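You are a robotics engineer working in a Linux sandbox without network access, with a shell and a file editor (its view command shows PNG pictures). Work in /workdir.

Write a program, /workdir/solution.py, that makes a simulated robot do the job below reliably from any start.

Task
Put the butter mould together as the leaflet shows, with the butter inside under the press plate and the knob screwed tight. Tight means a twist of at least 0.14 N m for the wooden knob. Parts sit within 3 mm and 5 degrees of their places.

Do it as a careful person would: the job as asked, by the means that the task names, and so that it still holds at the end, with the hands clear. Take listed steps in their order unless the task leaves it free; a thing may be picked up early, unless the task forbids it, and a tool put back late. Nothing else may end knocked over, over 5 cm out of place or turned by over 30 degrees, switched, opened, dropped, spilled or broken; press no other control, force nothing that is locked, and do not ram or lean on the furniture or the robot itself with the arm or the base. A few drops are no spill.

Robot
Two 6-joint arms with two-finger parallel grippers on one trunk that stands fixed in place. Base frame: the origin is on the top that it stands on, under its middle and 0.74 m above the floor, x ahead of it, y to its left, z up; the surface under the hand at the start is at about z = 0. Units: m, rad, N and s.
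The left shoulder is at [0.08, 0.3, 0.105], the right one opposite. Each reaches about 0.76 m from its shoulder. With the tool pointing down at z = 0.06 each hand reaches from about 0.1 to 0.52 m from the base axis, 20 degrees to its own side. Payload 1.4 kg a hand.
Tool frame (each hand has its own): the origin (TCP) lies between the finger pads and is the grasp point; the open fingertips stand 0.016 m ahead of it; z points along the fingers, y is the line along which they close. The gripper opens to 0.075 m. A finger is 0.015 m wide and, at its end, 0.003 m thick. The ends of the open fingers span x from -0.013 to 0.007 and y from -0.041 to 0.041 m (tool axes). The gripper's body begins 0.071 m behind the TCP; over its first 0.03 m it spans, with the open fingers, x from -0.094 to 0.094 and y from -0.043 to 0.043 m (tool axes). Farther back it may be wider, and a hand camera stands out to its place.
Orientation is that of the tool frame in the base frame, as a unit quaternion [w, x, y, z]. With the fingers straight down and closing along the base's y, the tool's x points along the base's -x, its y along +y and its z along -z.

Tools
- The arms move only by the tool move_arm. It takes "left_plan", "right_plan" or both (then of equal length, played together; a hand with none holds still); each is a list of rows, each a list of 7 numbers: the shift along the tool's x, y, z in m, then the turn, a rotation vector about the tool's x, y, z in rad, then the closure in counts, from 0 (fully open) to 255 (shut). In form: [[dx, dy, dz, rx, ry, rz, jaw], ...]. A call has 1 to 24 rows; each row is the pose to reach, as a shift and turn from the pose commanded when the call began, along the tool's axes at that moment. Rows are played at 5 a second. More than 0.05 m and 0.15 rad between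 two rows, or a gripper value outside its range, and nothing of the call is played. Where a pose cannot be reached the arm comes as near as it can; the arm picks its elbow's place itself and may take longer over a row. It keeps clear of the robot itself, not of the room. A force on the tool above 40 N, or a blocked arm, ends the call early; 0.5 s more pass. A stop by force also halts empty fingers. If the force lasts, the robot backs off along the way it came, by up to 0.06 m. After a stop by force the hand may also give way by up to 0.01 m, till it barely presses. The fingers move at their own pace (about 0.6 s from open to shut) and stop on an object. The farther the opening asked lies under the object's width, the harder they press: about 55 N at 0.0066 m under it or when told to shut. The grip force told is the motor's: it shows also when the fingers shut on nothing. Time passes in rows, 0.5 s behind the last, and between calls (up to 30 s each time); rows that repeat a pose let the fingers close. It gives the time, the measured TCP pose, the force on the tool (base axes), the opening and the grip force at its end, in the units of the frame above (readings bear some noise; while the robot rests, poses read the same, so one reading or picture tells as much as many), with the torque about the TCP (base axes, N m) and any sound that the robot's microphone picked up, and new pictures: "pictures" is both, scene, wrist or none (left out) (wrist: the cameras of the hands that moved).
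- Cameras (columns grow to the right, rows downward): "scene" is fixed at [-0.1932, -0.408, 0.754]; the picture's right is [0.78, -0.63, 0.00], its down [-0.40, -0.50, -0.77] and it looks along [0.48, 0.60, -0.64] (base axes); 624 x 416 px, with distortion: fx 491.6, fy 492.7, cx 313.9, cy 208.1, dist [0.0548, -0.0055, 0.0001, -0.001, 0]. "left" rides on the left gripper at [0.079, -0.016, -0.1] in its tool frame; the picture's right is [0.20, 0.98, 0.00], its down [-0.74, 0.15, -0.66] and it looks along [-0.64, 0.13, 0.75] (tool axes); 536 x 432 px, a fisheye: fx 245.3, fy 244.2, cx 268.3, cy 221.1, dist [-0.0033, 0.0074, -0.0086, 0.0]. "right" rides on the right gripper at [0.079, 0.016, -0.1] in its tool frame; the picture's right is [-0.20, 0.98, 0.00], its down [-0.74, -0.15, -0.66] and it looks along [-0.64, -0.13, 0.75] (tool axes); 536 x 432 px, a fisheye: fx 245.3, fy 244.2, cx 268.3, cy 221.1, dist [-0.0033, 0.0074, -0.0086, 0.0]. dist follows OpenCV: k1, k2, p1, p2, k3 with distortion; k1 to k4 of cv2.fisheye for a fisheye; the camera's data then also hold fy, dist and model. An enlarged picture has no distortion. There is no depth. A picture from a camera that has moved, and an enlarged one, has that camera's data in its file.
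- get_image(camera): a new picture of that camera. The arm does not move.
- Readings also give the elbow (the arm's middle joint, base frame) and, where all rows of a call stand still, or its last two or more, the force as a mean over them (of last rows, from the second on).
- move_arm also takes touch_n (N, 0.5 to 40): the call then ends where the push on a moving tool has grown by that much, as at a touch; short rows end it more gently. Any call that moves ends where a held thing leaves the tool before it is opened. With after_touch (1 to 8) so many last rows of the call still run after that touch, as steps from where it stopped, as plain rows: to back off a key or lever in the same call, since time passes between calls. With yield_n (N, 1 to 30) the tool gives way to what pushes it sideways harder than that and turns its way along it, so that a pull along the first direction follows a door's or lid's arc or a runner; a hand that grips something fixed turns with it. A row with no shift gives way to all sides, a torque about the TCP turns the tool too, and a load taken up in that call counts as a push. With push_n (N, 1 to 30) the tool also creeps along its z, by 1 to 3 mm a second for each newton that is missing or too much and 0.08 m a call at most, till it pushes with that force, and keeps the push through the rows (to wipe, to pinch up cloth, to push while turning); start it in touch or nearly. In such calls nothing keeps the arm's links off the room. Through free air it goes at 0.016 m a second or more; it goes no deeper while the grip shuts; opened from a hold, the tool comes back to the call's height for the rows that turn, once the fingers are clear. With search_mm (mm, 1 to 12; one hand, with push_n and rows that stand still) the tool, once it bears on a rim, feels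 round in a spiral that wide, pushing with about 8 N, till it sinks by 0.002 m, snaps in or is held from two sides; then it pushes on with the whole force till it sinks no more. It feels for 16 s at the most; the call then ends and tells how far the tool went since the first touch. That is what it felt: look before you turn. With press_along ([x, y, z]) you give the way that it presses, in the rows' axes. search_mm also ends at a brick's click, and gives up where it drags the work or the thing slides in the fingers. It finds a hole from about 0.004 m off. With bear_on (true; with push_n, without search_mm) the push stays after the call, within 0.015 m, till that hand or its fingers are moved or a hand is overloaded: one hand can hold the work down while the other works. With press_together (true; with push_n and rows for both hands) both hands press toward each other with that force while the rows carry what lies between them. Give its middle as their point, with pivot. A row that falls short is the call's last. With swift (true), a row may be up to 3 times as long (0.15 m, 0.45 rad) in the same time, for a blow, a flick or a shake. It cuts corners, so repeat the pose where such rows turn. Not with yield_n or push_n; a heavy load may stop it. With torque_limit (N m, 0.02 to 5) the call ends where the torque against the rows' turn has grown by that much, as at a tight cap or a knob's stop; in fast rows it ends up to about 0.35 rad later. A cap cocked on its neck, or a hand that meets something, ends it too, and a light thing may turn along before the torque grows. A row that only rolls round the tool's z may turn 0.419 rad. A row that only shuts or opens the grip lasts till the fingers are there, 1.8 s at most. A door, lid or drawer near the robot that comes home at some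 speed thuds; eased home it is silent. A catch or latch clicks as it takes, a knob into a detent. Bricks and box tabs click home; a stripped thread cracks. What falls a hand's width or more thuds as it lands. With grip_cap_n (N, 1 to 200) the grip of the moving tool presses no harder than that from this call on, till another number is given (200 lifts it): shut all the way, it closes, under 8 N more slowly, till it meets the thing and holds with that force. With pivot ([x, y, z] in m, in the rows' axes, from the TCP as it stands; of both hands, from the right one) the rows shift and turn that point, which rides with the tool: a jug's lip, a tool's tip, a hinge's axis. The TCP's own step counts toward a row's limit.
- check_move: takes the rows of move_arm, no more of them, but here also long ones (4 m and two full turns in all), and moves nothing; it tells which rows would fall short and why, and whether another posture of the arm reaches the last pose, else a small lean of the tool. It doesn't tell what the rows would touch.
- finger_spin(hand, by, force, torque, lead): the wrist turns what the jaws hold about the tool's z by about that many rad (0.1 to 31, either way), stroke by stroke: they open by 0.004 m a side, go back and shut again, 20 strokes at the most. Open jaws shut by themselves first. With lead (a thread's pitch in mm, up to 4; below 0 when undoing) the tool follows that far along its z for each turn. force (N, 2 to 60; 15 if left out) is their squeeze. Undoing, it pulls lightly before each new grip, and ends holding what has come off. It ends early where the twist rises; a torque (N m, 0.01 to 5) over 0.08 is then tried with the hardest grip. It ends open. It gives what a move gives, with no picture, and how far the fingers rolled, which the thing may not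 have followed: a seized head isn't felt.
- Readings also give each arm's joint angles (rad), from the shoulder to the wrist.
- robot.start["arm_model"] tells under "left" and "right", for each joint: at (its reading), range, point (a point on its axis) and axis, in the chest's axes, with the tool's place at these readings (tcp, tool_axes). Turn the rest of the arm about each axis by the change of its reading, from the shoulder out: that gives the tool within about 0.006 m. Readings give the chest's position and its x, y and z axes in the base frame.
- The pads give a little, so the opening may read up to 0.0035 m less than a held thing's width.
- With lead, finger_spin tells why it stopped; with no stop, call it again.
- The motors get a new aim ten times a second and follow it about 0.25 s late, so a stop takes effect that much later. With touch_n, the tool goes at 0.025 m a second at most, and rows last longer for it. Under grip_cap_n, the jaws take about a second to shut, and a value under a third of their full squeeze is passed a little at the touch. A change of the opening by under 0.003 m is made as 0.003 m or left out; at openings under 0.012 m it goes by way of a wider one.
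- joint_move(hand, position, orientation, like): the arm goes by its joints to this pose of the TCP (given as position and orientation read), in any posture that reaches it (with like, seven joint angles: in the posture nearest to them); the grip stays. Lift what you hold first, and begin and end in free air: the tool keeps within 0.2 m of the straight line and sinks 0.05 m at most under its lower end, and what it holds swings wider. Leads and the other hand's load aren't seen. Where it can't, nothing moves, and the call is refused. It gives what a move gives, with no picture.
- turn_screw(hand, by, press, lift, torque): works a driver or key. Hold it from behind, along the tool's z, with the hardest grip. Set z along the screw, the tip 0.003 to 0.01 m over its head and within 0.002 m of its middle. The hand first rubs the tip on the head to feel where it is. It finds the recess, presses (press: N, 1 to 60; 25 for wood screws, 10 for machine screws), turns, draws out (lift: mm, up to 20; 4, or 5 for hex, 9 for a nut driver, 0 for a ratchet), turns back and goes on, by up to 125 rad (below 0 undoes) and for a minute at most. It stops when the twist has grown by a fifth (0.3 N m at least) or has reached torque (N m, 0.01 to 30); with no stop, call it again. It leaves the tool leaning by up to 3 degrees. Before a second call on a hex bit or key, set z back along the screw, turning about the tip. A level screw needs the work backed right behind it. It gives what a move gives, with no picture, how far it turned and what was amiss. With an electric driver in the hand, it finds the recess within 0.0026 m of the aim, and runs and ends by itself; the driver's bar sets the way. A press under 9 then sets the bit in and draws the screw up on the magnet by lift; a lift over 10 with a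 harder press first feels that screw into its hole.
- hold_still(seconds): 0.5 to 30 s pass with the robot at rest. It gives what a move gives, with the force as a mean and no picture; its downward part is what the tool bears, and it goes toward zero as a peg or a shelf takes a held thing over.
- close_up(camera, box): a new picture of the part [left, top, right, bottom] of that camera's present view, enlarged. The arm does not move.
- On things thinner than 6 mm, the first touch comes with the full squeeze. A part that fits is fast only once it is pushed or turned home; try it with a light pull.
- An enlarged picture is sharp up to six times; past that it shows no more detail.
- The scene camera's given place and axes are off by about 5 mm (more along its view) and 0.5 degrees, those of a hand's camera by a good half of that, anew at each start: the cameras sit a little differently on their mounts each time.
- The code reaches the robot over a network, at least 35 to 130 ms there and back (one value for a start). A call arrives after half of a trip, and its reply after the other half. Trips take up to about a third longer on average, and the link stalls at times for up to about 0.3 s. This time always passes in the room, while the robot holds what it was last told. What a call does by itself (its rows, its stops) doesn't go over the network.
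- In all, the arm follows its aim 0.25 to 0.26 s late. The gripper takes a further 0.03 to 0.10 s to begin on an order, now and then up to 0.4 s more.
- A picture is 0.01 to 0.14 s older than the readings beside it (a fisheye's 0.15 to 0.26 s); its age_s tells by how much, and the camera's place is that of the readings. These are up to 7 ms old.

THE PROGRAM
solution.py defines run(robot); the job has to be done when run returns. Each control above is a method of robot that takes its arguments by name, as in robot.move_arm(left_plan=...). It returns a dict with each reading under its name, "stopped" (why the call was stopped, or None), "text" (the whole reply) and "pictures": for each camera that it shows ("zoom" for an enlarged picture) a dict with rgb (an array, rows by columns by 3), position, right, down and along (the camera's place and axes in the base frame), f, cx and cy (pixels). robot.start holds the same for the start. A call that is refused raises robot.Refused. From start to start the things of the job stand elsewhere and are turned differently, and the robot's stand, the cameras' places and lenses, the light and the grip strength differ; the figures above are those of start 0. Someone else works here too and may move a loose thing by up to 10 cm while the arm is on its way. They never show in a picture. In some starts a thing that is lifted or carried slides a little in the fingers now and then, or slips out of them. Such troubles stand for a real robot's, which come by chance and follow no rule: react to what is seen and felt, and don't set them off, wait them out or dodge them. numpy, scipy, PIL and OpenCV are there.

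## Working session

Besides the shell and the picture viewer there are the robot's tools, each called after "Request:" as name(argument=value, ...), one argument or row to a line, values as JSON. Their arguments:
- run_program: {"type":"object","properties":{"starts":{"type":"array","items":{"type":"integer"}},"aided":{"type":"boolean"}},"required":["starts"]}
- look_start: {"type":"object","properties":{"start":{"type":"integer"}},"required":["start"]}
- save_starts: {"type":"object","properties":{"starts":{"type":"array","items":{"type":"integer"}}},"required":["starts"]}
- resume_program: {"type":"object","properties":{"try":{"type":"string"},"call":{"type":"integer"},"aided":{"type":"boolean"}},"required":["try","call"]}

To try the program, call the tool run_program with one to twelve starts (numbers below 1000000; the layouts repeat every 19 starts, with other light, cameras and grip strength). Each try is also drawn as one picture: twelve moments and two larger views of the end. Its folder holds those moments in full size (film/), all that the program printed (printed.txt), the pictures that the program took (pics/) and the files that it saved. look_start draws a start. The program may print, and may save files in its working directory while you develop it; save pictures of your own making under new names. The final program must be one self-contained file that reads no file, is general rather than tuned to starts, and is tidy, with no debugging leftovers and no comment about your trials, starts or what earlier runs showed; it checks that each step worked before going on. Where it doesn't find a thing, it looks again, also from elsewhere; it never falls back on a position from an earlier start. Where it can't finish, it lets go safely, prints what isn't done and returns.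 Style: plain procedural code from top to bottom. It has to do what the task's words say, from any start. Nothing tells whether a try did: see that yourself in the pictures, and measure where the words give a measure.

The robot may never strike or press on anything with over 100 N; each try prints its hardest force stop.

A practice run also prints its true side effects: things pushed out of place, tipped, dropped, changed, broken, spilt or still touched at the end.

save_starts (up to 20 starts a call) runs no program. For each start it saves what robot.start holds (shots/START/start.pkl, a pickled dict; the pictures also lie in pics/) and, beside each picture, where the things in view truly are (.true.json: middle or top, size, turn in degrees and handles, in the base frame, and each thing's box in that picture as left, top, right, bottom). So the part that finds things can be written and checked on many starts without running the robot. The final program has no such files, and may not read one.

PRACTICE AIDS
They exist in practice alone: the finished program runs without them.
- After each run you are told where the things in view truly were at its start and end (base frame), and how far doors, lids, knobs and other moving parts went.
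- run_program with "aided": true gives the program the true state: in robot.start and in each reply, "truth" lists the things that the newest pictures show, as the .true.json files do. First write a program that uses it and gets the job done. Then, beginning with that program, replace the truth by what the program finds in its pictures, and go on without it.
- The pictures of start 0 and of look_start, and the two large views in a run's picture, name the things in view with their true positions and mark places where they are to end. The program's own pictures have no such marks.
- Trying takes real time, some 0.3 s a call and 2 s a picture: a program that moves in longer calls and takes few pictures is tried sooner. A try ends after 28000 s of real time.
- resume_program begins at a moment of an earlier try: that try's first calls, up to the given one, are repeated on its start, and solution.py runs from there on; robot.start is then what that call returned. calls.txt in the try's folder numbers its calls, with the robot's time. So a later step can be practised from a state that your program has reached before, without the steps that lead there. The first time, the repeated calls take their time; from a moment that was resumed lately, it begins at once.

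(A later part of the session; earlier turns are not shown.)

```bash
cd /workdir; ls; wc -l src/*; cat src/f_survey.py
```

```text
build.py
dev
ed.py
final_v1.py
mont.py
pics
runs
shots
solution.py
src
src_ctx10
src_ctx12
src_ctx3
src_ctx9
start0
tr.py
   259 src/a_shapes.py
   301 src/b_vision.py
   106 src/c_arm.py
   372 src/d_plan.py
   159 src/e_move.py
   362 src/f_survey.py
   424 src/g_task.py
    71 src/z_debug.py
  2054 total


# ---------------------------------------------------------------- the first look round

AREA = (0.07, 0.66, -0.62, 0.72)
HOME = (0.0, 0.34, 0.11)
ERROR_SPREAD = np.r_[np.array([0.8, 0.5, 0.5, 3, 2.5, 2.5]) * DEG, [3 * MM] * 6, [0.35 * DEG] * 3]

# Where each hand stands to look round: bearing, radius, height, roll and lean.
STATIONS = ((0.1, 0.38, 0.16, 0.0, 0.2), (0.3, 0.35, 0.155, 1.2, 0.08), (0.8, 0.38, 0.165, 0.0, 0.2),
            (0.9, 0.21, 0.15, 0.0, 0.0), (0.0, 0.2, 0.15, 0.0, 0.0), (-0.9, 0.22, 0.15, 0.0, 0.0),
            (-0.75, 0.34, 0.15, 0.9, 0.05), (-0.1, 0.35, 0.15, -1.4, 0.06))


def make_thing(kind, T=None, on=None):
    """A thing on the table; floor is the height of what it lies flat on, None where that isn't known."""
    return SimpleNamespace(kind=kind, shape=SHAPES[kind], pose=shift(0.3) if T is None else T, lost=T is None, on=on,
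                           floor=0.01 if on else 0.004 * (kind == 'butter'), checked=False)


def upright_rests(thing):
    """The poses, but for its place, in which a thing may stand at first."""
    return flat(0, 0, thing.floor, np.arange(0, 0.1 if thing.kind == 'knob' else np.pi, 7.5 * DEG))


def look_round(world, stations, thing=None):
    """Views from some stations, given as (arm, hand pose); with an enlarged picture of a thing, if one is given."""
    views = []
    for arm, T in stations:
        rest(world, partner(world, arm))
        follow(world, arm, way_to(arm, T))
        views.append(close_view(world, arm, thing) if thing else look(world, arm))
    return views


def finger_tips(width):
    return np.array([(0.0059, side * (width / 2 + 0.0015), 0.0144) for side in (-1, 1)])


def find_finger_tips(arm, views):
    """Pixels of the open fingers' tips, dark against the brightest that the views show behind them."""
    bright = np.max([view['pictures'][0]['rgb'].max(2) for view in views], 0).astype(np.float32)
    tips = []
    for u, v in project(views[0]['pictures'][0], moved(inv(arm.mount), finger_tips(OPEN))).round().astype(int):
        patch = cv2.resize(bright[v - 22:v + 26, u - 24:u + 24], None, fx=4, fy=4, interpolation=cv2.INTER_CUBIC)
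        dark = patch < (np.percentile(patch, 3) + np.median(patch[:100])) / 2
        labels = cv2.connectedComponents(dark.astype(np.uint8))[1]
        rows, columns = np.nonzero(labels == np.bincount(labels[-1][labels[-1] > 0], minlength=2).argmax())
        tips.append((np.array([columns[rows < rows.min() + 8].mean(), rows.min()]) + 0.5) / 4 + (u - 24.5, v - 22.5))
    return np.array(tips)


def sighting(view, thing, found):
    """What a fit tells of the camera's pose against a thing, and how much that weighs."""
    seen = inv(view['camera']) @ found['pose']
    R, lever = seen[:3, :3].T, inv(seen)[:3, 3]
    carry = np.block([[R, np.cross(lever, R.T).T], [np.zeros((3, 3)), R]])
    doubt = 4 * inv(found['information'] + np.diag(spread(100, 100) ** -2)) + carry * spread(0.5, 0.15) ** 2 @ carry.T
    return SimpleNamespace(arm=view['arm'], joints=view['joints'], thing=thing, back=inv(seen),
                           weight=inv(np.linalg.cholesky(doubt)))


def adjust(arm, errors):
    """Gives an arm its errors: joint offsets, the hand's shift at the home pose, the camera's step off its mount."""
    home = backward(arm, station(arm, *HOME))
    arm.offsets, arm.mount = errors[:6], arm.given_mount @ from_step(errors[9:])
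    arm.shift = errors[6:9] + (forward(arm, home) - forward(arm, home + arm.offsets))[:3, 3]


def calibrate(world, views, sightings):
    """Settles the arms' errors and the sighted things' places together."""
    things = [t for t in world.things if any(s.thing is t for s in sightings)]
    places = np.array([t.pose for t in things]).reshape(-1, 4, 4)

    def misfits(x, tolerance):
        for thing, T in zip(things, places @ flat(x[30::3], x[31::3], 0, x[32::3])):
            thing.pose = T
        parts = [x[30:] / 0.1]
        for arm, errors in zip(world.arms, x[:30].reshape(2, 15)):
            adjust(arm, errors)
            tips = project(arm.lens, moved(inv(arm.mount), finger_tips(OPEN)))
            parts += [errors / ERROR_SPREAD, np.arcsinh(2 * (tips - arm.tips)).ravel()]
            own = [s for s in sightings if s.arm is arm]
            if own:
                cameras = hand_at(arm, np.array([s.joints for s in own])) @ arm.mount
                off = [s.back for s in own] @ inv(cameras) @ [s.thing.pose for s in own]
                steps = np.c_[off[:, :3, 3], Rotation.from_matrix(off[:, :3, :3]).as_rotvec()]
                miss = np.einsum('nij,nj->ni', [s.weight for s in own], steps)
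                size = (miss ** 2).sum(1, keepdims=True) / tolerance ** 2 + 1e-9
                parts.append((miss * np.sqrt(np.log1p(size) / size)).ravel())
        return np.concatenate(parts)

    x = np.zeros(30 + 3 * len(things))
    for tolerance in (30, 10, 3):
        x = least_squares(misfits, x, args=(tolerance,), x_scale=0.01, max_nfev=15).x
    misfits(x, tolerance)
    for view in views:
        posed(view)


def first_sightings(world, views, thing):
    """Finds a thing in each view on its own, as the arms are not calibrated yet, and keeps what agrees."""
    hits = []
    for view in views:
        y = view['camera'][1, 3]
        area = (AREA[0], 0.58, max(AREA[2], y - 0.36), min(AREA[3], y + 0.36))
        for score, T in find([view], thing.shape, upright_rests(thing), area, standing(world), 1, spread(4, 2.5)):
            if score > 0.3:
                found = fit(view, thing.shape, T, spread(10, 3.5))
                if found['match'] > 0.5:
                    hits.append((score * found['match'], view, found))
    if not hits:
        return []
    places = np.array([found['pose'][:2, 3] for _, _, found in hits])
    agree = np.linalg.norm(places[:, None] - places, axis=-1) < 0.05
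    scores = np.array([hit[0] for hit in hits])
    best = (agree @ scores + scores).argmax()
    yaw = yaw_of(hits[best][2]['pose'])
    thing.pose, thing.lost = flat(*places[agree[best]].mean(0), thing.floor, yaw), False
    sightings = []
    for _, view, found in itertools.compress(hits, agree[best]):
        if np.cos(yaw_of(found['pose']) - yaw) < 0:
            found = fit(view, thing.shape, found['pose'] @ turn(2, np.pi), spread(10, 3.5), widely=False)
        if found['match'] > 0.5:
            sightings.append(sighting(view, thing, found))
    return sightings


def all_sightings(world, views, thing, T):
    """Fits a thing near T in every view that shows it well."""
    fits = [(view, fit(view, thing.shape, T, spread(4, 1.2), standing(world, thing))) for view in views]
    return [sighting(view, thing, found) for view, found in fits if found['match'] > 0.5 and found['count'] > 25]


def survey(world):
    """Looks round with both hands, calibrates the arms and finds the things."""
    views = []
    for arm in world.arms:
        own = look_round(world, [(arm, station(arm, *where)) for where in STATIONS])
        rest(world, arm)
        arm.lens, arm.table, arm.tips = own[0]['pictures'][0], table_tint(own), find_finger_tips(arm, own)
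        views += own
    kinds = ['base', 'sides', 'ends', 'butter', 'knob', 'plate']
    world.things = [make_thing(kind) for kind in kinds]
    calibrate(world, views, [s for thing in world.things for s in first_sightings(world, views, thing)])
    world.things = [make_thing(kind) for kind in kinds + ['clamp', 'clamp']]
    sightings = []
    for thing in world.things:
        jitter = spread((4, 4, 0), (0, 0, 3))
        for score, T in find(views, thing.shape, upright_rests(thing), AREA, standing(world), 2, jitter):
            own = all_sightings(world, views, thing, T) if score > 0.2 and thing.lost else []
            if own:
                thing.pose, thing.lost = T, False
                sightings += own
    calibrate(world, views, sightings)
    pickle.dump([bare(v) for v in views], open('survey.pkl', 'wb')) if KEEP[0] else 0  #dbg


def take_stock(world):
    """Notes the mould, the boards in their holders, the butter's dish, and how far the free table surely reaches."""
    world.mould = world.things[0]
    world.extent = [t.pose[:2, 3] for t in world.things] + [arm.points[0, :2] for arm in world.arms]
    for thing in list(world.things):
        if thing.kind in ('sides', 'ends'):
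            board = thing.kind[:-1]
            thing.kind, thing.shape = board + ' holder', SHAPES[board + ' holder']
            world.things += [make_thing(board) if thing.lost else make_thing(board, thing.pose @ slot, thing)
                             for slot in IN_HOLDER]
        if thing.kind == 'butter' and not thing.lost:
            world.things.append(make_thing('dish', shift(z=-thing.floor) @ thing.pose))


# ---------------------------------------------------------------- keeping track of things

def lose(thing):
    thing.lost = True
    return Trouble(f'the {thing.kind} is not where it was')


def relocate(world, thing, T):
    """Gives a thing a new pose; what stands on it goes along."""
    for other in world.things:
        if other.on is thing:
            relocate(world, other, T @ inv(thing.pose) @ other.pose)
    for arm in world.arms:
        if arm.holds is thing:
            arm.grip = inv(hand_pose(arm)) @ T
    thing.pose = T


SEEN = 0.2  # a thing that is there has at least this share of its edges borne out


def fit_resting(world, view, thing, T):
    """Fits a thing that lies about at T."""
    upward = abs(T[2, :3]) > 0.7
    if thing.floor is None:
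        return fit(view, thing.shape, T, spread(np.where(upward, 0.3, 3), 2), standing(world, thing))
    doubt = spread(np.where(upward, 1.5, 3), np.where(upward, 1.3, 0.5))
    return fit(view, thing.shape, levelled(thing, T, thing.floor), doubt, standing(world, thing))


def refit(world, view, thing):
    """Corrects a thing's pose from a view; tells whether it is still there."""
    found = fit_resting(world, view, thing, thing.pose)
    if thing is not world.mould:  #dbg
        print('  refit', thing.kind, '%.2f %.2f' % (found['match'], weakest(found)), found['count'], mmdeg(inv(thing.pose) @ found['pose']))  #dbg
        keep('refit', view, thing.kind, thing.pose, thing.floor, standing(world, thing), world.robot.truth)  #dbg
        snap(view, [(thing.shape, found['pose'])], 'refit_' + thing.kind[:5])  #dbg
    else:  #dbg
        print(' mould %.2f %.2f' % (found['match'], weakest(found)), end='')  #dbg
    if found['match'] > SEEN:
        relocate(world, thing, found['pose'])
    return found['match'] > SEEN


def check_ends(world, view, thing):
    """Corrects the pose of a thing that has been pushed along itself, so that most of its edges still fit."""
    whole = dict(view, pictures=view['pictures'][:1])
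    along = thing.pose[:3, 0] * (1, 1, 0)
    fits = [fit_resting(world, whole, thing, shift(*step * along) @ thing.pose)
            for step in (0, -0.02, 0.02, -0.04, 0.04)]
    best = np.argmax([weakest(found) + 0.1 * (k == 0) for k, found in enumerate(fits)])
    if best:
        print('NUDGED', thing.kind, ['%.2f' % weakest(f) for f in fits])  #dbg
        relocate(world, thing, fits[best]['pose'])


def turned_otherwise(world, view, part):
    """Tells a part's pose from those that look nearly alike; true if it was mistaken."""
    poses = [T for T in look_alikes(part, part.pose) if not part.on or T[2, 2] > 0.9] or [part.pose]
    fits = [fit_resting(world, view, part, T) for T in poses]
    T = fits[np.argmax([evidence(found) + 4 * (k == 0) for k, found in enumerate(fits)])]['pose']
    print('  alike', ['%.0f' % evidence(f) for f in fits])  #dbg
    if part.kind == 'side':
        own, other = (fit(view, SHAPES['grooves'], P, spread(0.05, 0.02), standing(world, part), widely=False)['match']
                      for P in (T, T @ turn(2, np.pi)))
        print('  grooves %.2f %.2f' % (own, other))  #dbg
        T = T @ turn(2, np.pi * (other > max(own, 0.33)))
    mistaken = np.linalg.norm(to_step(inv(part.pose) @ T)[3:]) > 1
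    if mistaken:
        relocate(world, part, righted(part, T))
    part.checked = True
    return mistaken


def fit_in_all(world, views, thing, T):
    """Fits a thing near T to several views together; gives the pose and how well they bear it out."""
    others = standing(world, thing)
    for doubt in (spread(5, 4), spread(2.5, 1.5)):
        fits = [found for view in views if (found := fit(view, thing.shape, T, doubt, others))['count'] > 20]
        if not fits:
            return SimpleNamespace(pose=T, match=0.0, score=0.0, evidence=0.0)
        prior, least = np.diag(doubt ** -2), np.diag(spread(1, 0.3) ** 2)
        weights = [found['match'] ** 4 * inv(4 * inv(found['information'] + prior) + least) for found in fits]
        pull = sum(weight @ to_step(inv(T) @ found['pose']) for weight, found in zip(weights, fits))
        T = T @ from_step(np.linalg.solve(sum(weights) + 1e-3 * np.eye(6), pull))
    match = sum(found['match'] * found['count'] for found in fits) / (40 + sum(found['count'] for found in fits))
    sunk = max(0, -0.003 - clearance([T], thing.shape['point'][::3], others))
    score = (match + weakest(*fits)) / 2 - 20 * sunk
    return SimpleNamespace(pose=T, match=match, score=score, evidence=sum(map(evidence, fits)))


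def any_rests(thing):
    """Poses, but for its place, in which a fallen thing may lie: flat on the table, or aslant on something."""
    count = 3000
    aslant = RANDOM.random(count) < 0.6
    poses = flat(0, 0, 0, RANDOM.uniform(0, 2 * np.pi, count)) @ turn(0, aslant * RANDOM.normal(0, 0.4, count))
    poses = poses @ turn(2, RANDOM.uniform(0, 2 * np.pi, count)) @ RANDOM.choice(QUARTER_TURNS, count)
    poses = poses @ shift(*-thing.shape['middle'])
    floors = aslant * RANDOM.choice([0, 0, 0, 0.012, 0.024, 0.04, 0.06, 0.08], count)
    poses[:, 2, 3] += floors - moved(poses, thing.shape['corners'])[..., 2].min(1)
    return poses


def search(world, views, thing, area):
    """The pose of a thing that the views bear out best."""
    if thing is world.mould:
        rests, jitter = turn(2, np.arange(0, 2 * np.pi, 7.5 * DEG)), spread((4, 4, 0), (0, 0, 3))
    else:
        rests, jitter = any_rests(thing), spread(5, 6)
    others = standing(world, thing)
    same_colour = [(shape, T) for shape, T in others if shape['colour'][0] == thing.shape['colour'][0]]
    poses = [T for masks in (others, same_colour)
             for _, T in find(views, thing.shape, rests, area, masks, 12, jitter)[:5]]
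    if thing.kind in PLACES and not world.mould.lost:
        poses += [world.mould.pose @ place for place in world.places[thing.kind]]
    fits = [fit_in_all(world, views, thing, T) for T in poses + [thing.pose]]
    print('  search', ['%.2f' % f.score for f in fits])  #dbg
    length = np.ptp(thing.shape['corners'][:, 0])
    steps = [way * step for step in np.arange(0.02, 0.45 * length, 0.02) for way in (1, -1)]
    fits += [fit_in_all(world, views, thing, found.pose @ shift(step))
             for found in sorted(fits, key=lambda found: -found.match)[:3] for step in steps]
    best = max(fits, key=lambda found: found.score)
    size = np.linalg.norm(thing.shape['corners'] - thing.shape['middle'], axis=1).max()
    for reach in np.linspace(0.025, 0.004, 16 if best.score > 0.45 else 40):
        step = from_step(RANDOM.normal(size=6) * np.repeat([0.003, reach / size], 3))
        tried = RANDOM.choice(look_alikes(thing, best.pose)) @ about(thing.shape['middle'], step)
        best = max(best, fit_in_all(world, views, thing, tried), key=lambda found: found.score)
    alikes = [fit_in_all(world, views, thing, T) for T in look_alikes(thing, best.pose)]
    ALL[:] = fits + alikes  #dbg
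    rivals = [found for found in alikes if found.score > best.score - 0.1]
    best = max(rivals or [best], key=lambda found: found.evidence)
    print('SEEK', thing.kind, len(views), '%.2f (%.2f)' % (best.score, best.match), best.pose[:3, 3] * 1e3, best.pose[2, :3], true_near(world, thing, best.pose))  #dbg
    keep_seek(world, views, thing, area, best.pose)  #dbg
    return best


def stations_near(world, thing):
    """Three stations with a near and clear view of a thing's place, each with the hand rolled another way."""
    points = moved(thing.pose, thing.shape['middle']) + box_corners((-20, 20, -20, 20, 0, 10))
    hand, stations = hand_shape(OPEN), []
    for roll in (-1.3, 0, 1.3):
        options = []
        for arm, bearing, radius in itertools.product(world.arms, np.arange(-1, 1.2, 0.1), np.arange(0.2, 0.385, 0.03)):
            T = station(arm, bearing, radius, 0.15, roll, max(0, 3 * (radius - 0.3)))
            seen = moved(inv(T @ arm.mount), points)
            clear = in_picture(arm.lens, project(arm.lens, seen), 40)
            clear &= ~hidden_by(hand, moved(inv(T), points), arm.mount[:3, 3])
            if slack(arm, T) > 0.03:
                options.append(((clear / np.linalg.norm(seen, axis=1)).sum() * RANDOM.uniform(0.8, 1), arm, T))
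        stations.append(max(options, key=lambda option: option[0])[1:])
    return sorted(stations, key=lambda pair: pair[0].hand)


def search_near(world, thing, radius):
    """Looks for a thing within a radius of the place that it is thought to have."""
    x, y = thing.pose[:2, 3]
    views = look_round(world, stations_near(world, thing), thing if radius < 0.1 else None)
    return search(world, views, thing, (x - radius, x + radius, y - radius, y + radius))


def note_holder(world, thing):
    """Ties a board that is found standing in a slot to its holder again."""
    middle = thing.shape['middle']
    for holder, slot, angle in itertools.product(world.things, IN_HOLDER, (0, np.pi)):
        T = holder.pose @ slot @ turn(2, angle)
        off = inv(T) @ thing.pose
        in_slot = off[1, 1] > 0.95 and abs(moved(off, middle) - middle).max() < 0.005
        if in_slot and holder.kind == thing.kind + ' holder':
            thing.pose, thing.on, thing.floor = T, holder, slot[2, 3]


def seek(world, thing):
    """Finds a lost thing: first near its last place, then all over the table; each find gets a closer look."""
    for attempt in range(3):
        if attempt:
            turned_by = (attempt - 1) * np.array([0.25, -0.03, 0, -0.4, 0])
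            stations = [(arm, station(arm, *(where + turned_by))) for arm in world.arms for where in STATIONS]
            thing.pose = search(world, look_round(world, stations), thing, AREA).pose
        else:
            thing.pose = search_near(world, thing, 0.2).pose
        found = search_near(world, thing, 0.06)
        T = found.pose
        if found.score > 0.38:
            lies_flat = abs(T[2, :3]).max() > 0.995 and moved(T, thing.shape['corners'])[:, 2].min() < 0.004
            thing.floor, thing.on, thing.lost, thing.checked = 0.0 if lies_flat else None, None, False, False
            T = levelled(thing, T, 0) if lies_flat else T
            thing.pose = T if thing is world.mould else righted(thing, T)
            note_holder(world, thing)
            return
    raise Trouble(f'the {thing.kind} is nowhere to be seen')
```

```bash
cd /workdir; cat src/g_task.py
```

```text
# ---------------------------------------------------------------- picking up

def in_plane(T):
    """The share of a small step in the tool frame that a part can make between the fingers."""
    return from_step(to_step(T) * (1, 0, 1, 0, 1, 0))


def squeeze(world, arm, part, grasp):
    """Shuts the fingers on a part, on the butter only as far as it takes to carry it; tells whether they hold it."""
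    if part.kind != 'butter':
        set_fingers(world, arm, 0, grip_cap_n=200)
        print('  width', arm.width, arm.force)  #dbg
        return abs(arm.width - grasp.width + 0.001) < 0.0035
    for depth in (0.0028, 0.004, 0.0055):
        # The fingers close in steps of a millimetre, and press most evenly when aimed just short of a step.
        set_fingers(world, arm, arm.width - round(arm.width - grasp.width + depth, 3) + 0.32 * MM)
        print('  width', arm.width, arm.force)  #dbg
        if arm.force > 2.8:
            return True
        set_fingers(world, arm, grasp.opening)
    return False


def take(world, arm, part, grasp):
    """Brings the open fingers round a part by sight, and shuts them on it."""
    arm.opening = grasp.opening
    hover, goal = grasp.skew @ grasp.hover, grasp.skew @ grasp.pose
    settle(world, arm, way_to(arm, part.pose @ hover))
    for attempt in range(3):
        view = close_view(world, arm, part)
        if not attempt:
            check_ends(world, view, part.on if part.on and part.on is not world.mould else part)
        if part.on:
            refit(world, view, part.on)
        if not refit(world, view, part):
            raise lose(part)
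        if not part.checked and turned_otherwise(world, view, part):
            raise Trouble(f'the {part.kind} lies another way round')
        if np.linalg.norm((part.pose @ hover - hand_pose(arm))[:3, 3]) < 0.004:
            break
        settle(world, arm, part.pose @ hover, 0.008)
    way = sweep(part.pose @ grasp.skew, grasp)
    feel(world, arm, way)
    if refit(world, close_view(world, arm, part), part):
        _, aside, ahead = (inv(hand_pose(arm)) @ part.pose @ goal)[:3, 3]
        print('  short', mmdeg(inv(hand_pose(arm)) @ part.pose @ goal), end='')  #dbg
        if abs(aside) > 0.0015 or ahead > 0.002:
            feel(world, arm, part.pose @ goal)
        print('  then', mmdeg(inv(hand_pose(arm)) @ part.pose @ goal), 'skew %.1f' % np.linalg.norm(to_step(grasp.skew)[3:]))  #dbg
        grip = in_plane(inv(hand_pose(arm)) @ part.pose @ grasp.pose) @ inv(grasp.pose)
        if squeeze(world, arm, part, grasp):
            arm.holds, arm.grasp, arm.grip = part, grasp, grip
            part.on = part.floor = None
            return
        set_fingers(world, arm, grasp.opening)
    feel(world, arm, way[::-1])
    raise lose(part)


def see_load(world, arm):
    """Measures how the part sits in the hand, where it may have slid; gives the view."""
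    part = arm.holds
    view = look(world, arm)
    hand = hand_pose(arm)
    guess = hand @ in_plane(arm.grip @ arm.grasp.pose) @ inv(arm.grasp.pose)
    points = moved(guess, part.shape['point'])
    reach = moved(arm.grip, part.shape['point'])[:, 0]
    enlarge(world, view, points[reach > reach.max() - 0.02])
    enlarge(world, view, points[reach > 0], 220)
    across = abs(arm.grip[1, :3]) > 0.7
    doubt = spread(np.where(across, 0.5, 3), np.where(across, 3, 0.3))
    keep('load', view, part.kind, guess, standing(world, part))  #dbg
    slides = [np.zeros(6)] + [spread((x, 0, z), (0, tilt, 0)) for x, z, tilt in
                              ((8, 0, 0), (-8, 0, 0), (0, 8, 0), (0, 0, 8), (0, 0, -8))]
    fits = [fit(view, part.shape, hand @ from_step(slide) @ inv(hand) @ guess, doubt, standing(world, part))
            for slide in slides]
    found = fits[np.argmax([found['match'] + weakest(found) + 0.1 * (k == 0) for k, found in enumerate(fits)])]
    print('  load %.2f' % found['match'], '' if found is fits[0] else 'SLID(%.2f)' % fits[0]['match'], mmdeg(inv(hand) @ found['pose'] @ arm.grasp.pose), end='')  #dbg
    relocate(world, part, found['pose'])
    return view


def recover(world, arm):
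    """After a broken-off step, opens fingers that have shut on nothing to carry, and draws the arm off the robot."""
    if not arm.holds and arm.force > 1.2:
        set_fingers(world, arm, min(OPEN, arm.width + 0.01))
    if arm.halted:
        arm.halted = False
        for ahead, aside, up in ((1, 0, 4), (0, 0, 4), (2.5, 0, 4), (4, 0, 3), (2, -2, 3), (2, 2, 3), (4, 0, 0)):
            aims = straight(arm.aim, shift(*np.array([ahead, aside * arm.side, up]) / 100) @ arm.aim, 7)[1:]
            if 'fall short' not in world.robot.check_move(**plan_of(arm, aims))['text']:
                print('ESCAPE', ahead, aside, up)  #dbg
                play(world, arm, aims)
                break


def let_go(world, arm, room=0.014):
    """Opens the fingers by this much and draws them off the part."""
    arm.holds = None
    set_fingers(world, arm, min(OPEN, arm.width + room))
    away = (hand_pose(arm) @ inv(arm.grasp.pose))[:3, :3] @ (arm.grasp.hover - arm.grasp.pose)[:3, 3]
    feel(world, arm, [lifted(arm, shift(*share * away) @ hand_pose(arm), 0) for share in np.linspace(0.15, 1.1, 7)])


def hand_over(world, plan):
    """Holds the part out, and lets the other hand take it from the top."""
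    giver, part = plan.arm, plan.arm.holds
    follow(world, giver, way_to(giver, plan.meeting @ inv(giver.grip)))
    see_load(world, giver)
    settle(world, giver, plan.meeting @ inv(giver.grip), 0.008)
    take(world, partner(world, giver), part, plan.second)
    let_go(world, giver, 0.02)
    rest(world, giver)


# ---------------------------------------------------------------- putting down

def see_work(world, arm, place):
    """Measures the held part and the mould in one view; gives the part's pose against its place."""
    view = see_load(world, arm)
    if not refit(world, view, world.mould):
        raise lose(world.mould)
    off = inv(world.mould.pose @ place) @ arm.holds.pose
    print(' off', mmdeg(off), true_height(world, arm.holds, place))  #dbg
    keep('work', view, arm.holds.kind, world.mould.shape, world.mould.pose, place, arm.holds.pose, world.robot.truth)  #dbg
    snap(view, [(arm.holds.shape, arm.holds.pose), (world.mould.shape, world.mould.pose)], 'work_' + arm.holds.kind)  #dbg
    return off


def line_up(world, arm, place, start):
    """Brings the held part to the start of its way in, by sight."""
    corners = arm.holds.shape['corners']
    for _ in range(3):
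        goal = within_reach(world, arm, place, start)[0]
        settle(world, arm, world.mould.pose @ place @ goal @ inv(arm.grip), 0.005)
        if abs(moved(see_work(world, arm, place), corners) - moved(goal, corners)).max() < 0.004:
            return


def ease(world, arm, place, poses):
    """Takes the held part through poses against its place."""
    feel(world, arm, world.mould.pose @ place @ within_reach(world, arm, place, poses) @ inv(arm.grip))


def proud(part, off):
    """How high (mm) the highest corner of a part stands over its place."""
    corners = part.shape['corners']
    return (moved(off, corners) - corners)[:, 2].max() / MM


def sinking(top, bottom):
    """The poses, row by row, of a part that is lowered in its guides with a slight shake."""
    rows = np.arange(1, 19)
    heights = np.interp(rows, (0, 15), (top, bottom))
    return flat(0.7 * MM * np.sin(rows * np.pi / 2), MM * np.sin(rows * np.pi / 3), heights, 0)


def centre(world, arm, place):
    """Nudges the held part, which no guides hold to its place, till it is seen to hang right over it."""
    for _ in range(14):
        miss = moved(see_work(world, arm, place), arm.holds.shape['middle']) * (1, 1, 0)
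        print('  miss', miss * 1e3)  #dbg
        if np.linalg.norm(miss) < 0.7 * MM:
            return
        nudge = (world.mould.pose @ place)[:3, :3] @ np.clip(-0.7 * miss, -MM, MM)
        play(world, arm, np.array([shift(*nudge) @ arm.aim] * 2))


def insert(world, arm, place):
    """Feels the held part into its place, and lets go of it."""
    part = arm.holds
    _, found_way, bottom, _ = HEIGHTS[part.kind]
    way = entry(part, arm.grasp.pose)
    over = within_reach(world, arm, place, shift(z=0.005) @ way[0])[0]
    settle(world, arm, way_to(arm, lifted(arm, world.mould.pose @ place @ over @ inv(arm.grip), sag(arm))))
    see_work(world, arm, place)
    for aside in (0, 0, 1, -1, 1.5, -1.5):
        line_up(world, arm, place, way[0])
        ease(world, arm, place, shift(y=aside * MM) @ way)
        off = see_work(world, arm, place)
        print('TRIAL', part.kind, proud(part, off) < found_way, '%.1f' % proud(part, off), mmdeg(off), true_height(world, part, place))  #dbg
        if proud(part, off) < found_way:
            if way[-1, 2, 3] > (bottom + 1) * MM:
                ease(world, arm, place, sinking(way[-1, 2, 3], bottom * MM))
            if part.kind == 'butter':
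                centre(world, arm, place)
            let_go(world, arm, 0.006 if part.kind == 'clamp' else 0.01)
            part.pose, part.on = shift(z=0.008 * (part.kind == 'knob')) @ world.mould.pose @ place, world.mould
            return
        follow(world, arm, lifted(arm, hand_pose(arm), max(way[0, 2, 3] + 0.002 - off[2, 3], 0)), 0.005)
    raise Trouble(f'the {part.kind} does not go into its place')


def set_down(world, arm):
    """Stands the held part on a free spot, or lays it there if it is not held for that."""
    part, grasp = arm.holds, arm.grasp
    rest(world, partner(world, arm))
    held_side_up = max(QUARTER_TURNS, key=lambda R: R[2] @ (grasp.hover - grasp.pose)[:, 3])
    for lying in (np.eye(4), levelled(part, held_side_up, 0)):
        spots, onward = free_spots(world, part, lying)
        index = cheapest(effort(world, spots, [grasp])[HANDS.index(arm.hand), 0] + onward,
                         lambda k: has_room(world, part, spots[k], grasp, grasp.opening))
        if index:
            spot = spots[index]
            follow(world, arm, way_to(arm, shift(z=0.02 + sag(arm)) @ spot @ inv(arm.grip)))
            see_load(world, arm)
            settle(world, arm, shift(z=0.012) @ spot @ inv(arm.grip), 0.005)
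            feel(world, arm, straight(shift(z=0.012), shift(z=-0.004), 9) @ spot @ inv(arm.grip))
            let_go(world, arm)
            part.pose, part.floor, part.checked = righted(part, levelled(part, spot, 0)), 0.0, False
            print('\nSET DOWN', part.kind, spot[:3, 3] * 1e3, true_near(world, part, spot))  #dbg
            return
    raise Trouble(f'there is no room to set the {part.kind} down')


def lower_till_touch(world, arm):
    """Lowers the held part till it bears on what lies under it."""
    height = moved(arm.holds.pose, arm.holds.shape['corners'])[:, 2].min()
    way = straight(hand_pose(arm), shift(z=-height) @ hand_pose(arm), 20)
    play(world, arm, paced(arm, readings_at(arm, way), 0.005), touch_n=10)


def bring(world, part):
    """Takes a part to one of its places, or else into the hand that is to stand it up elsewhere."""
    plan = plan_move(world, part, [0]) or plan_move(world, part, [0.2, -0.2]) or plan_move(world, part, [0.4, -0.4])
    if not plan:
        part.lost = True
        raise Trouble(f'neither hand can get at the {part.kind}')
    arm = plan.arm
    print('pick', part.kind, arm.hand, 'pitch %.1f' % np.arccos(-.9999 * (part.pose @ plan.grasp.pose)[2, 2]), 'width', plan.grasp.width, 'handover' if plan.second else 'relay' if plan.place is None else '')  #dbg
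    rest(world, partner(world, arm))
    take(world, arm, part, plan.grasp)
    follow(world, arm, lifted(arm, hand_pose(arm), 0.02), 0.005)
    if plan.second:
        hand_over(world, plan)
    if plan.place is not None:
        insert(world, arm, plan.place)


def inspect(world, arm, part, place):
    """Measures a part that lies at its place; gives its pose against that place."""
    view = close_view(world, arm, part)
    enlarge(world, view, part.pose[:3, 3], 250)
    part.on, part.floor = world.mould, None
    if not refit(world, view, world.mould):
        raise lose(world.mould)
    loose = part.kind in ('side', 'knob')
    doubt = spread((2, 1.5, 3), (1, 2, 0.7)) if loose else spread((0.1, 1, 3), (0.3, 0.3, 0.7))
    guess = part.pose if loose else shift(z=(part.pose - world.mould.pose @ place)[2, 3]) @ world.mould.pose @ place
    found = fit(view, part.shape, guess, doubt, standing(world, part))
    off = inv(world.mould.pose @ place) @ found['pose']
    print('\nINSPECT', part.kind, '%.2f' % found['match'], found['count'], '%.1f' % proud(part, off), mmdeg(off), true_height(world, part, place))  #dbg
    keep('insp', view, part.kind, world.mould.shape, world.mould.pose, place, part.pose, world.robot.truth)  #dbg
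    snap(view, [(part.shape, found['pose']), (world.mould.shape, world.mould.pose)], 'insp_' + part.kind)  #dbg
    if found['match'] < SEEN:
        raise lose(part)
    part.pose = found['pose']
    if part.kind == 'side' and turned_otherwise(world, view, part):
        raise Trouble('the side stands the wrong way round')
    return off


# ---------------------------------------------------------------- screwing the knob on

PITCH = 0.00125
TWIST = 0.3  # N m: well over what counts as tight, and well under what turns the mould on the table
STEP = 0.13


def longest_stroke(world, knob):
    """The arm, and the hand's poses against the knob, that turn it clockwise by the most at a time."""
    best = (0, None, None)
    grasps = [grasp for grasp in usual_grasps(knob) if grasp.pose[1, 1] > 0.999]
    for arm, grasp in itertools.product(world.arms, grasps):
        poses = turn(2, -np.arange(0, 4 * np.pi, STEP)) @ grasp.pose
        room = slack(arm, flat(*knob.pose[:2, 3], world.mould.pose[2, 3] + 0.102, 0) @ poses)
        for fine, rows in itertools.groupby(range(len(poses)), (room > 0.05).item):
            rows = list(rows)[:25]
            worth = fine * len(rows) * (1 - 0.5 * np.arccos(-grasp.pose[2, 2]))
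            if worth > best[0]:
                best = (worth, arm, poses[rows])
    if best[0] < 4:
        raise Trouble('neither hand can turn the knob')
    return best[1:]


def screw(world, knob, place):
    """Turns the knob down its stud, stroke by stroke, till it is tight; false if it doesn't catch the thread."""
    arm, stroke = longest_stroke(world, knob)
    print('stroke', arm.hand, len(stroke), np.arccos(-stroke[0, 2, 2]))  #dbg
    rest(world, partner(world, arm))
    arm.opening = 0.05
    at, stops = len(stroke) // 2, 0
    settle(world, arm, way_to(arm, lifted(arm, flat(*knob.pose[:3, 3], 0) @ stroke[at], 0.04)))
    height = inspect(world, arm, knob, place)[2, 3]
    seat = flat(*knob.pose[:2, 3], (world.mould.pose @ place)[2, 3], 0)
    follow(world, arm, shift(z=height) @ seat @ stroke[at], 0.008)
    for strokes_left in reversed(range(round(110 / (STEP * len(stroke))))):
        poses = shift(z=height) @ seat @ stroke
        follow(world, arm, poses[at::-1])
        set_fingers(world, arm, 0, grip_cap_n=35)
        if abs(arm.width - 0.031) > 0.005:
            set_fingers(world, arm, 0.05)
            break
        if stops:
            poses = np.vstack([between(arm, a, b, 0.045) for a, b in zip(poses[:6], poses[1:])])
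        reply = play(world, arm, forward(arm, readings_at(arm, shift(z=-0.002) @ poses[1:])), torque_limit=TWIST)
        at = np.argmin(abs(joints_at(arm, seat @ stroke)[:, 5] - arm.joints[5]))
        set_fingers(world, arm, 0.05)
        height = max(0, height - at * STEP / (2 * np.pi) * PITCH)
        stops = stops + 1 if 'torque' in (reply['stopped'] or '') else 0
        print('  turned', at, stops, '%.1f' % (height / MM), reply[arm.hand + '_ft_torque'])  #dbg
        if stops == 2:
            break
    follow(world, arm, [lifted(arm, hand_pose(arm), rise) for rise in (0.015, 0.03, 0.04)], 0.006)
    knob.pose = shift(z=height) @ seat
    height = proud(knob, inspect(world, arm, knob, place))
    if not strokes_left and not stops and height > 6.5:
        return False
    if stops < 2 or height > 4:
        raise Trouble('the knob is not tight')
    return True


# ---------------------------------------------------------------- the job

def accept(world, part):
    """If a part lies at one of its places, checks it from near, and makes it a piece of the mould if it is home."""
    places, corners = turns_of(world, part.kind), part.shape['corners']
    gaps = np.linalg.norm(moved(world.mould.pose @ places, corners) - moved(part.pose, corners), axis=-1).max(1)
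    if gaps.min() > 0.015 or part.kind == 'clamp' and not part.on:
        return False
    place = places[gaps.argmin()]
    arm = min(world.arms, key=lambda arm: np.linalg.norm((hand_pose(arm) - part.pose)[:3, 3]))
    if np.linalg.norm((hand_pose(arm) - part.pose)[:2, 3]) > 0.03 or not part.on:
        grasps = usual_grasps(part)
        costs = effort(world, world.mould.pose @ place, [SimpleNamespace(pose=g.pose, hover=g.pose) for g in grasps])
        a, g, _ = np.unravel_index(costs.argmin(), costs.shape)
        arm = world.arms[a]
        rest(world, partner(world, arm))
        follow(world, arm, way_to(arm, lifted(arm, part.pose @ grasps[g].pose, CARRY + 0.01, hand_points(arm.width))))
    off = inspect(world, arm, part, place)
    if proud(part, off) > HEIGHTS[part.kind][3] or np.hypot(*off[:2, 3]) > 0.012:
        return False
    if part.kind == 'knob' and not screw(world, part, place):
        return False
    seated = place @ shift(*off[:2, 3]) if part.kind in ('butter', 'plate') else place
    if part.kind == 'plate':
        world.places['knob'] = [shift(*seated[:2, 3]) @ PLACES['knob'][0]]
    world.things = [thing for thing in world.things if thing is not part]
    world.places[part.kind] = [T for T in world.places[part.kind] if np.linalg.norm((T - place)[:3, 3]) > 0.01]
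    world.mould.shape = combined([(world.mould.shape, np.eye(4)), (part.shape, seated)])
    return True


def next_step(world, kind):
    """Does the next thing that it takes to get a part of this kind into the mould."""
    part = next(thing for thing in world.things if thing.kind == kind)
    holders = [arm for arm in world.arms if arm.holds]
    for arm in world.arms:
        recover(world, arm)
    if world.mould.lost:
        seek(world, world.mould)
    elif holders:
        set_down(world, holders[0])
    elif part.lost:
        seek(world, part)
    elif not accept(world, part):
        bring(world, part)


def went_well(step, world, *arguments):
    """Carries out a step; tells whether it went through."""
    try:
        step(world, *arguments)
    except (Trouble, world.robot.Refused, np.linalg.LinAlgError) as trouble:
        print(f'Trouble: {trouble}.')
        world.troubles += 1
        checkpoint(world, 'trouble%d' % world.robot.n, quiet=True) if hasattr(world.robot, 'n') else 0  #dbg
        return False
    return True


def assemble(world):
    """Puts the parts in, in the leaflet's order; gives up on a part after too many tries."""
    for kind in PLACES:
        for left in range(len(world.places[kind]), 0, -1):
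            world.troubles = 0
            checkpoint(world, kind + str(left), quiet=True)  #dbg
            for step in itertools.count():
                if len(world.places[kind]) < left:
                    break
                if world.troubles > LIMIT[0]: raise Trouble('limit')  #dbg
                if world.troubles > 10 or step > 30:
                    raise Trouble(f'the {kind} could not be put in')
                went_well(next_step, world, kind)


def stand_down(world):
    """Leaves both hands empty and out of the way."""
    for arm in world.arms:
        for step in (set_down, set_down, lower_till_touch, let_go):
            if arm.holds:
                went_well(step, world, arm)
        went_well(recover, world, arm)
        went_well(rest, world, arm)


def make_world(robot):
    return SimpleNamespace(robot=robot, arms=[make_arm(robot.start, hand) for hand in HANDS], things=[],
                           places=dict(PLACES), troubles=0)


def run(robot):
    robot = Counted(robot)  #dbg
    world = make_world(robot)
    if went_well(survey, world) or went_well(survey, world):
        take_stock(world)
        went_well(assemble, world)
    stand_down(world)
    undone = [f'{kind} ({len(places)})' for kind, places in world.places.items() if places]
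    print('Not done: ' + ', '.join(undone) if undone else 'The mould is together and the knob is tight.')
```

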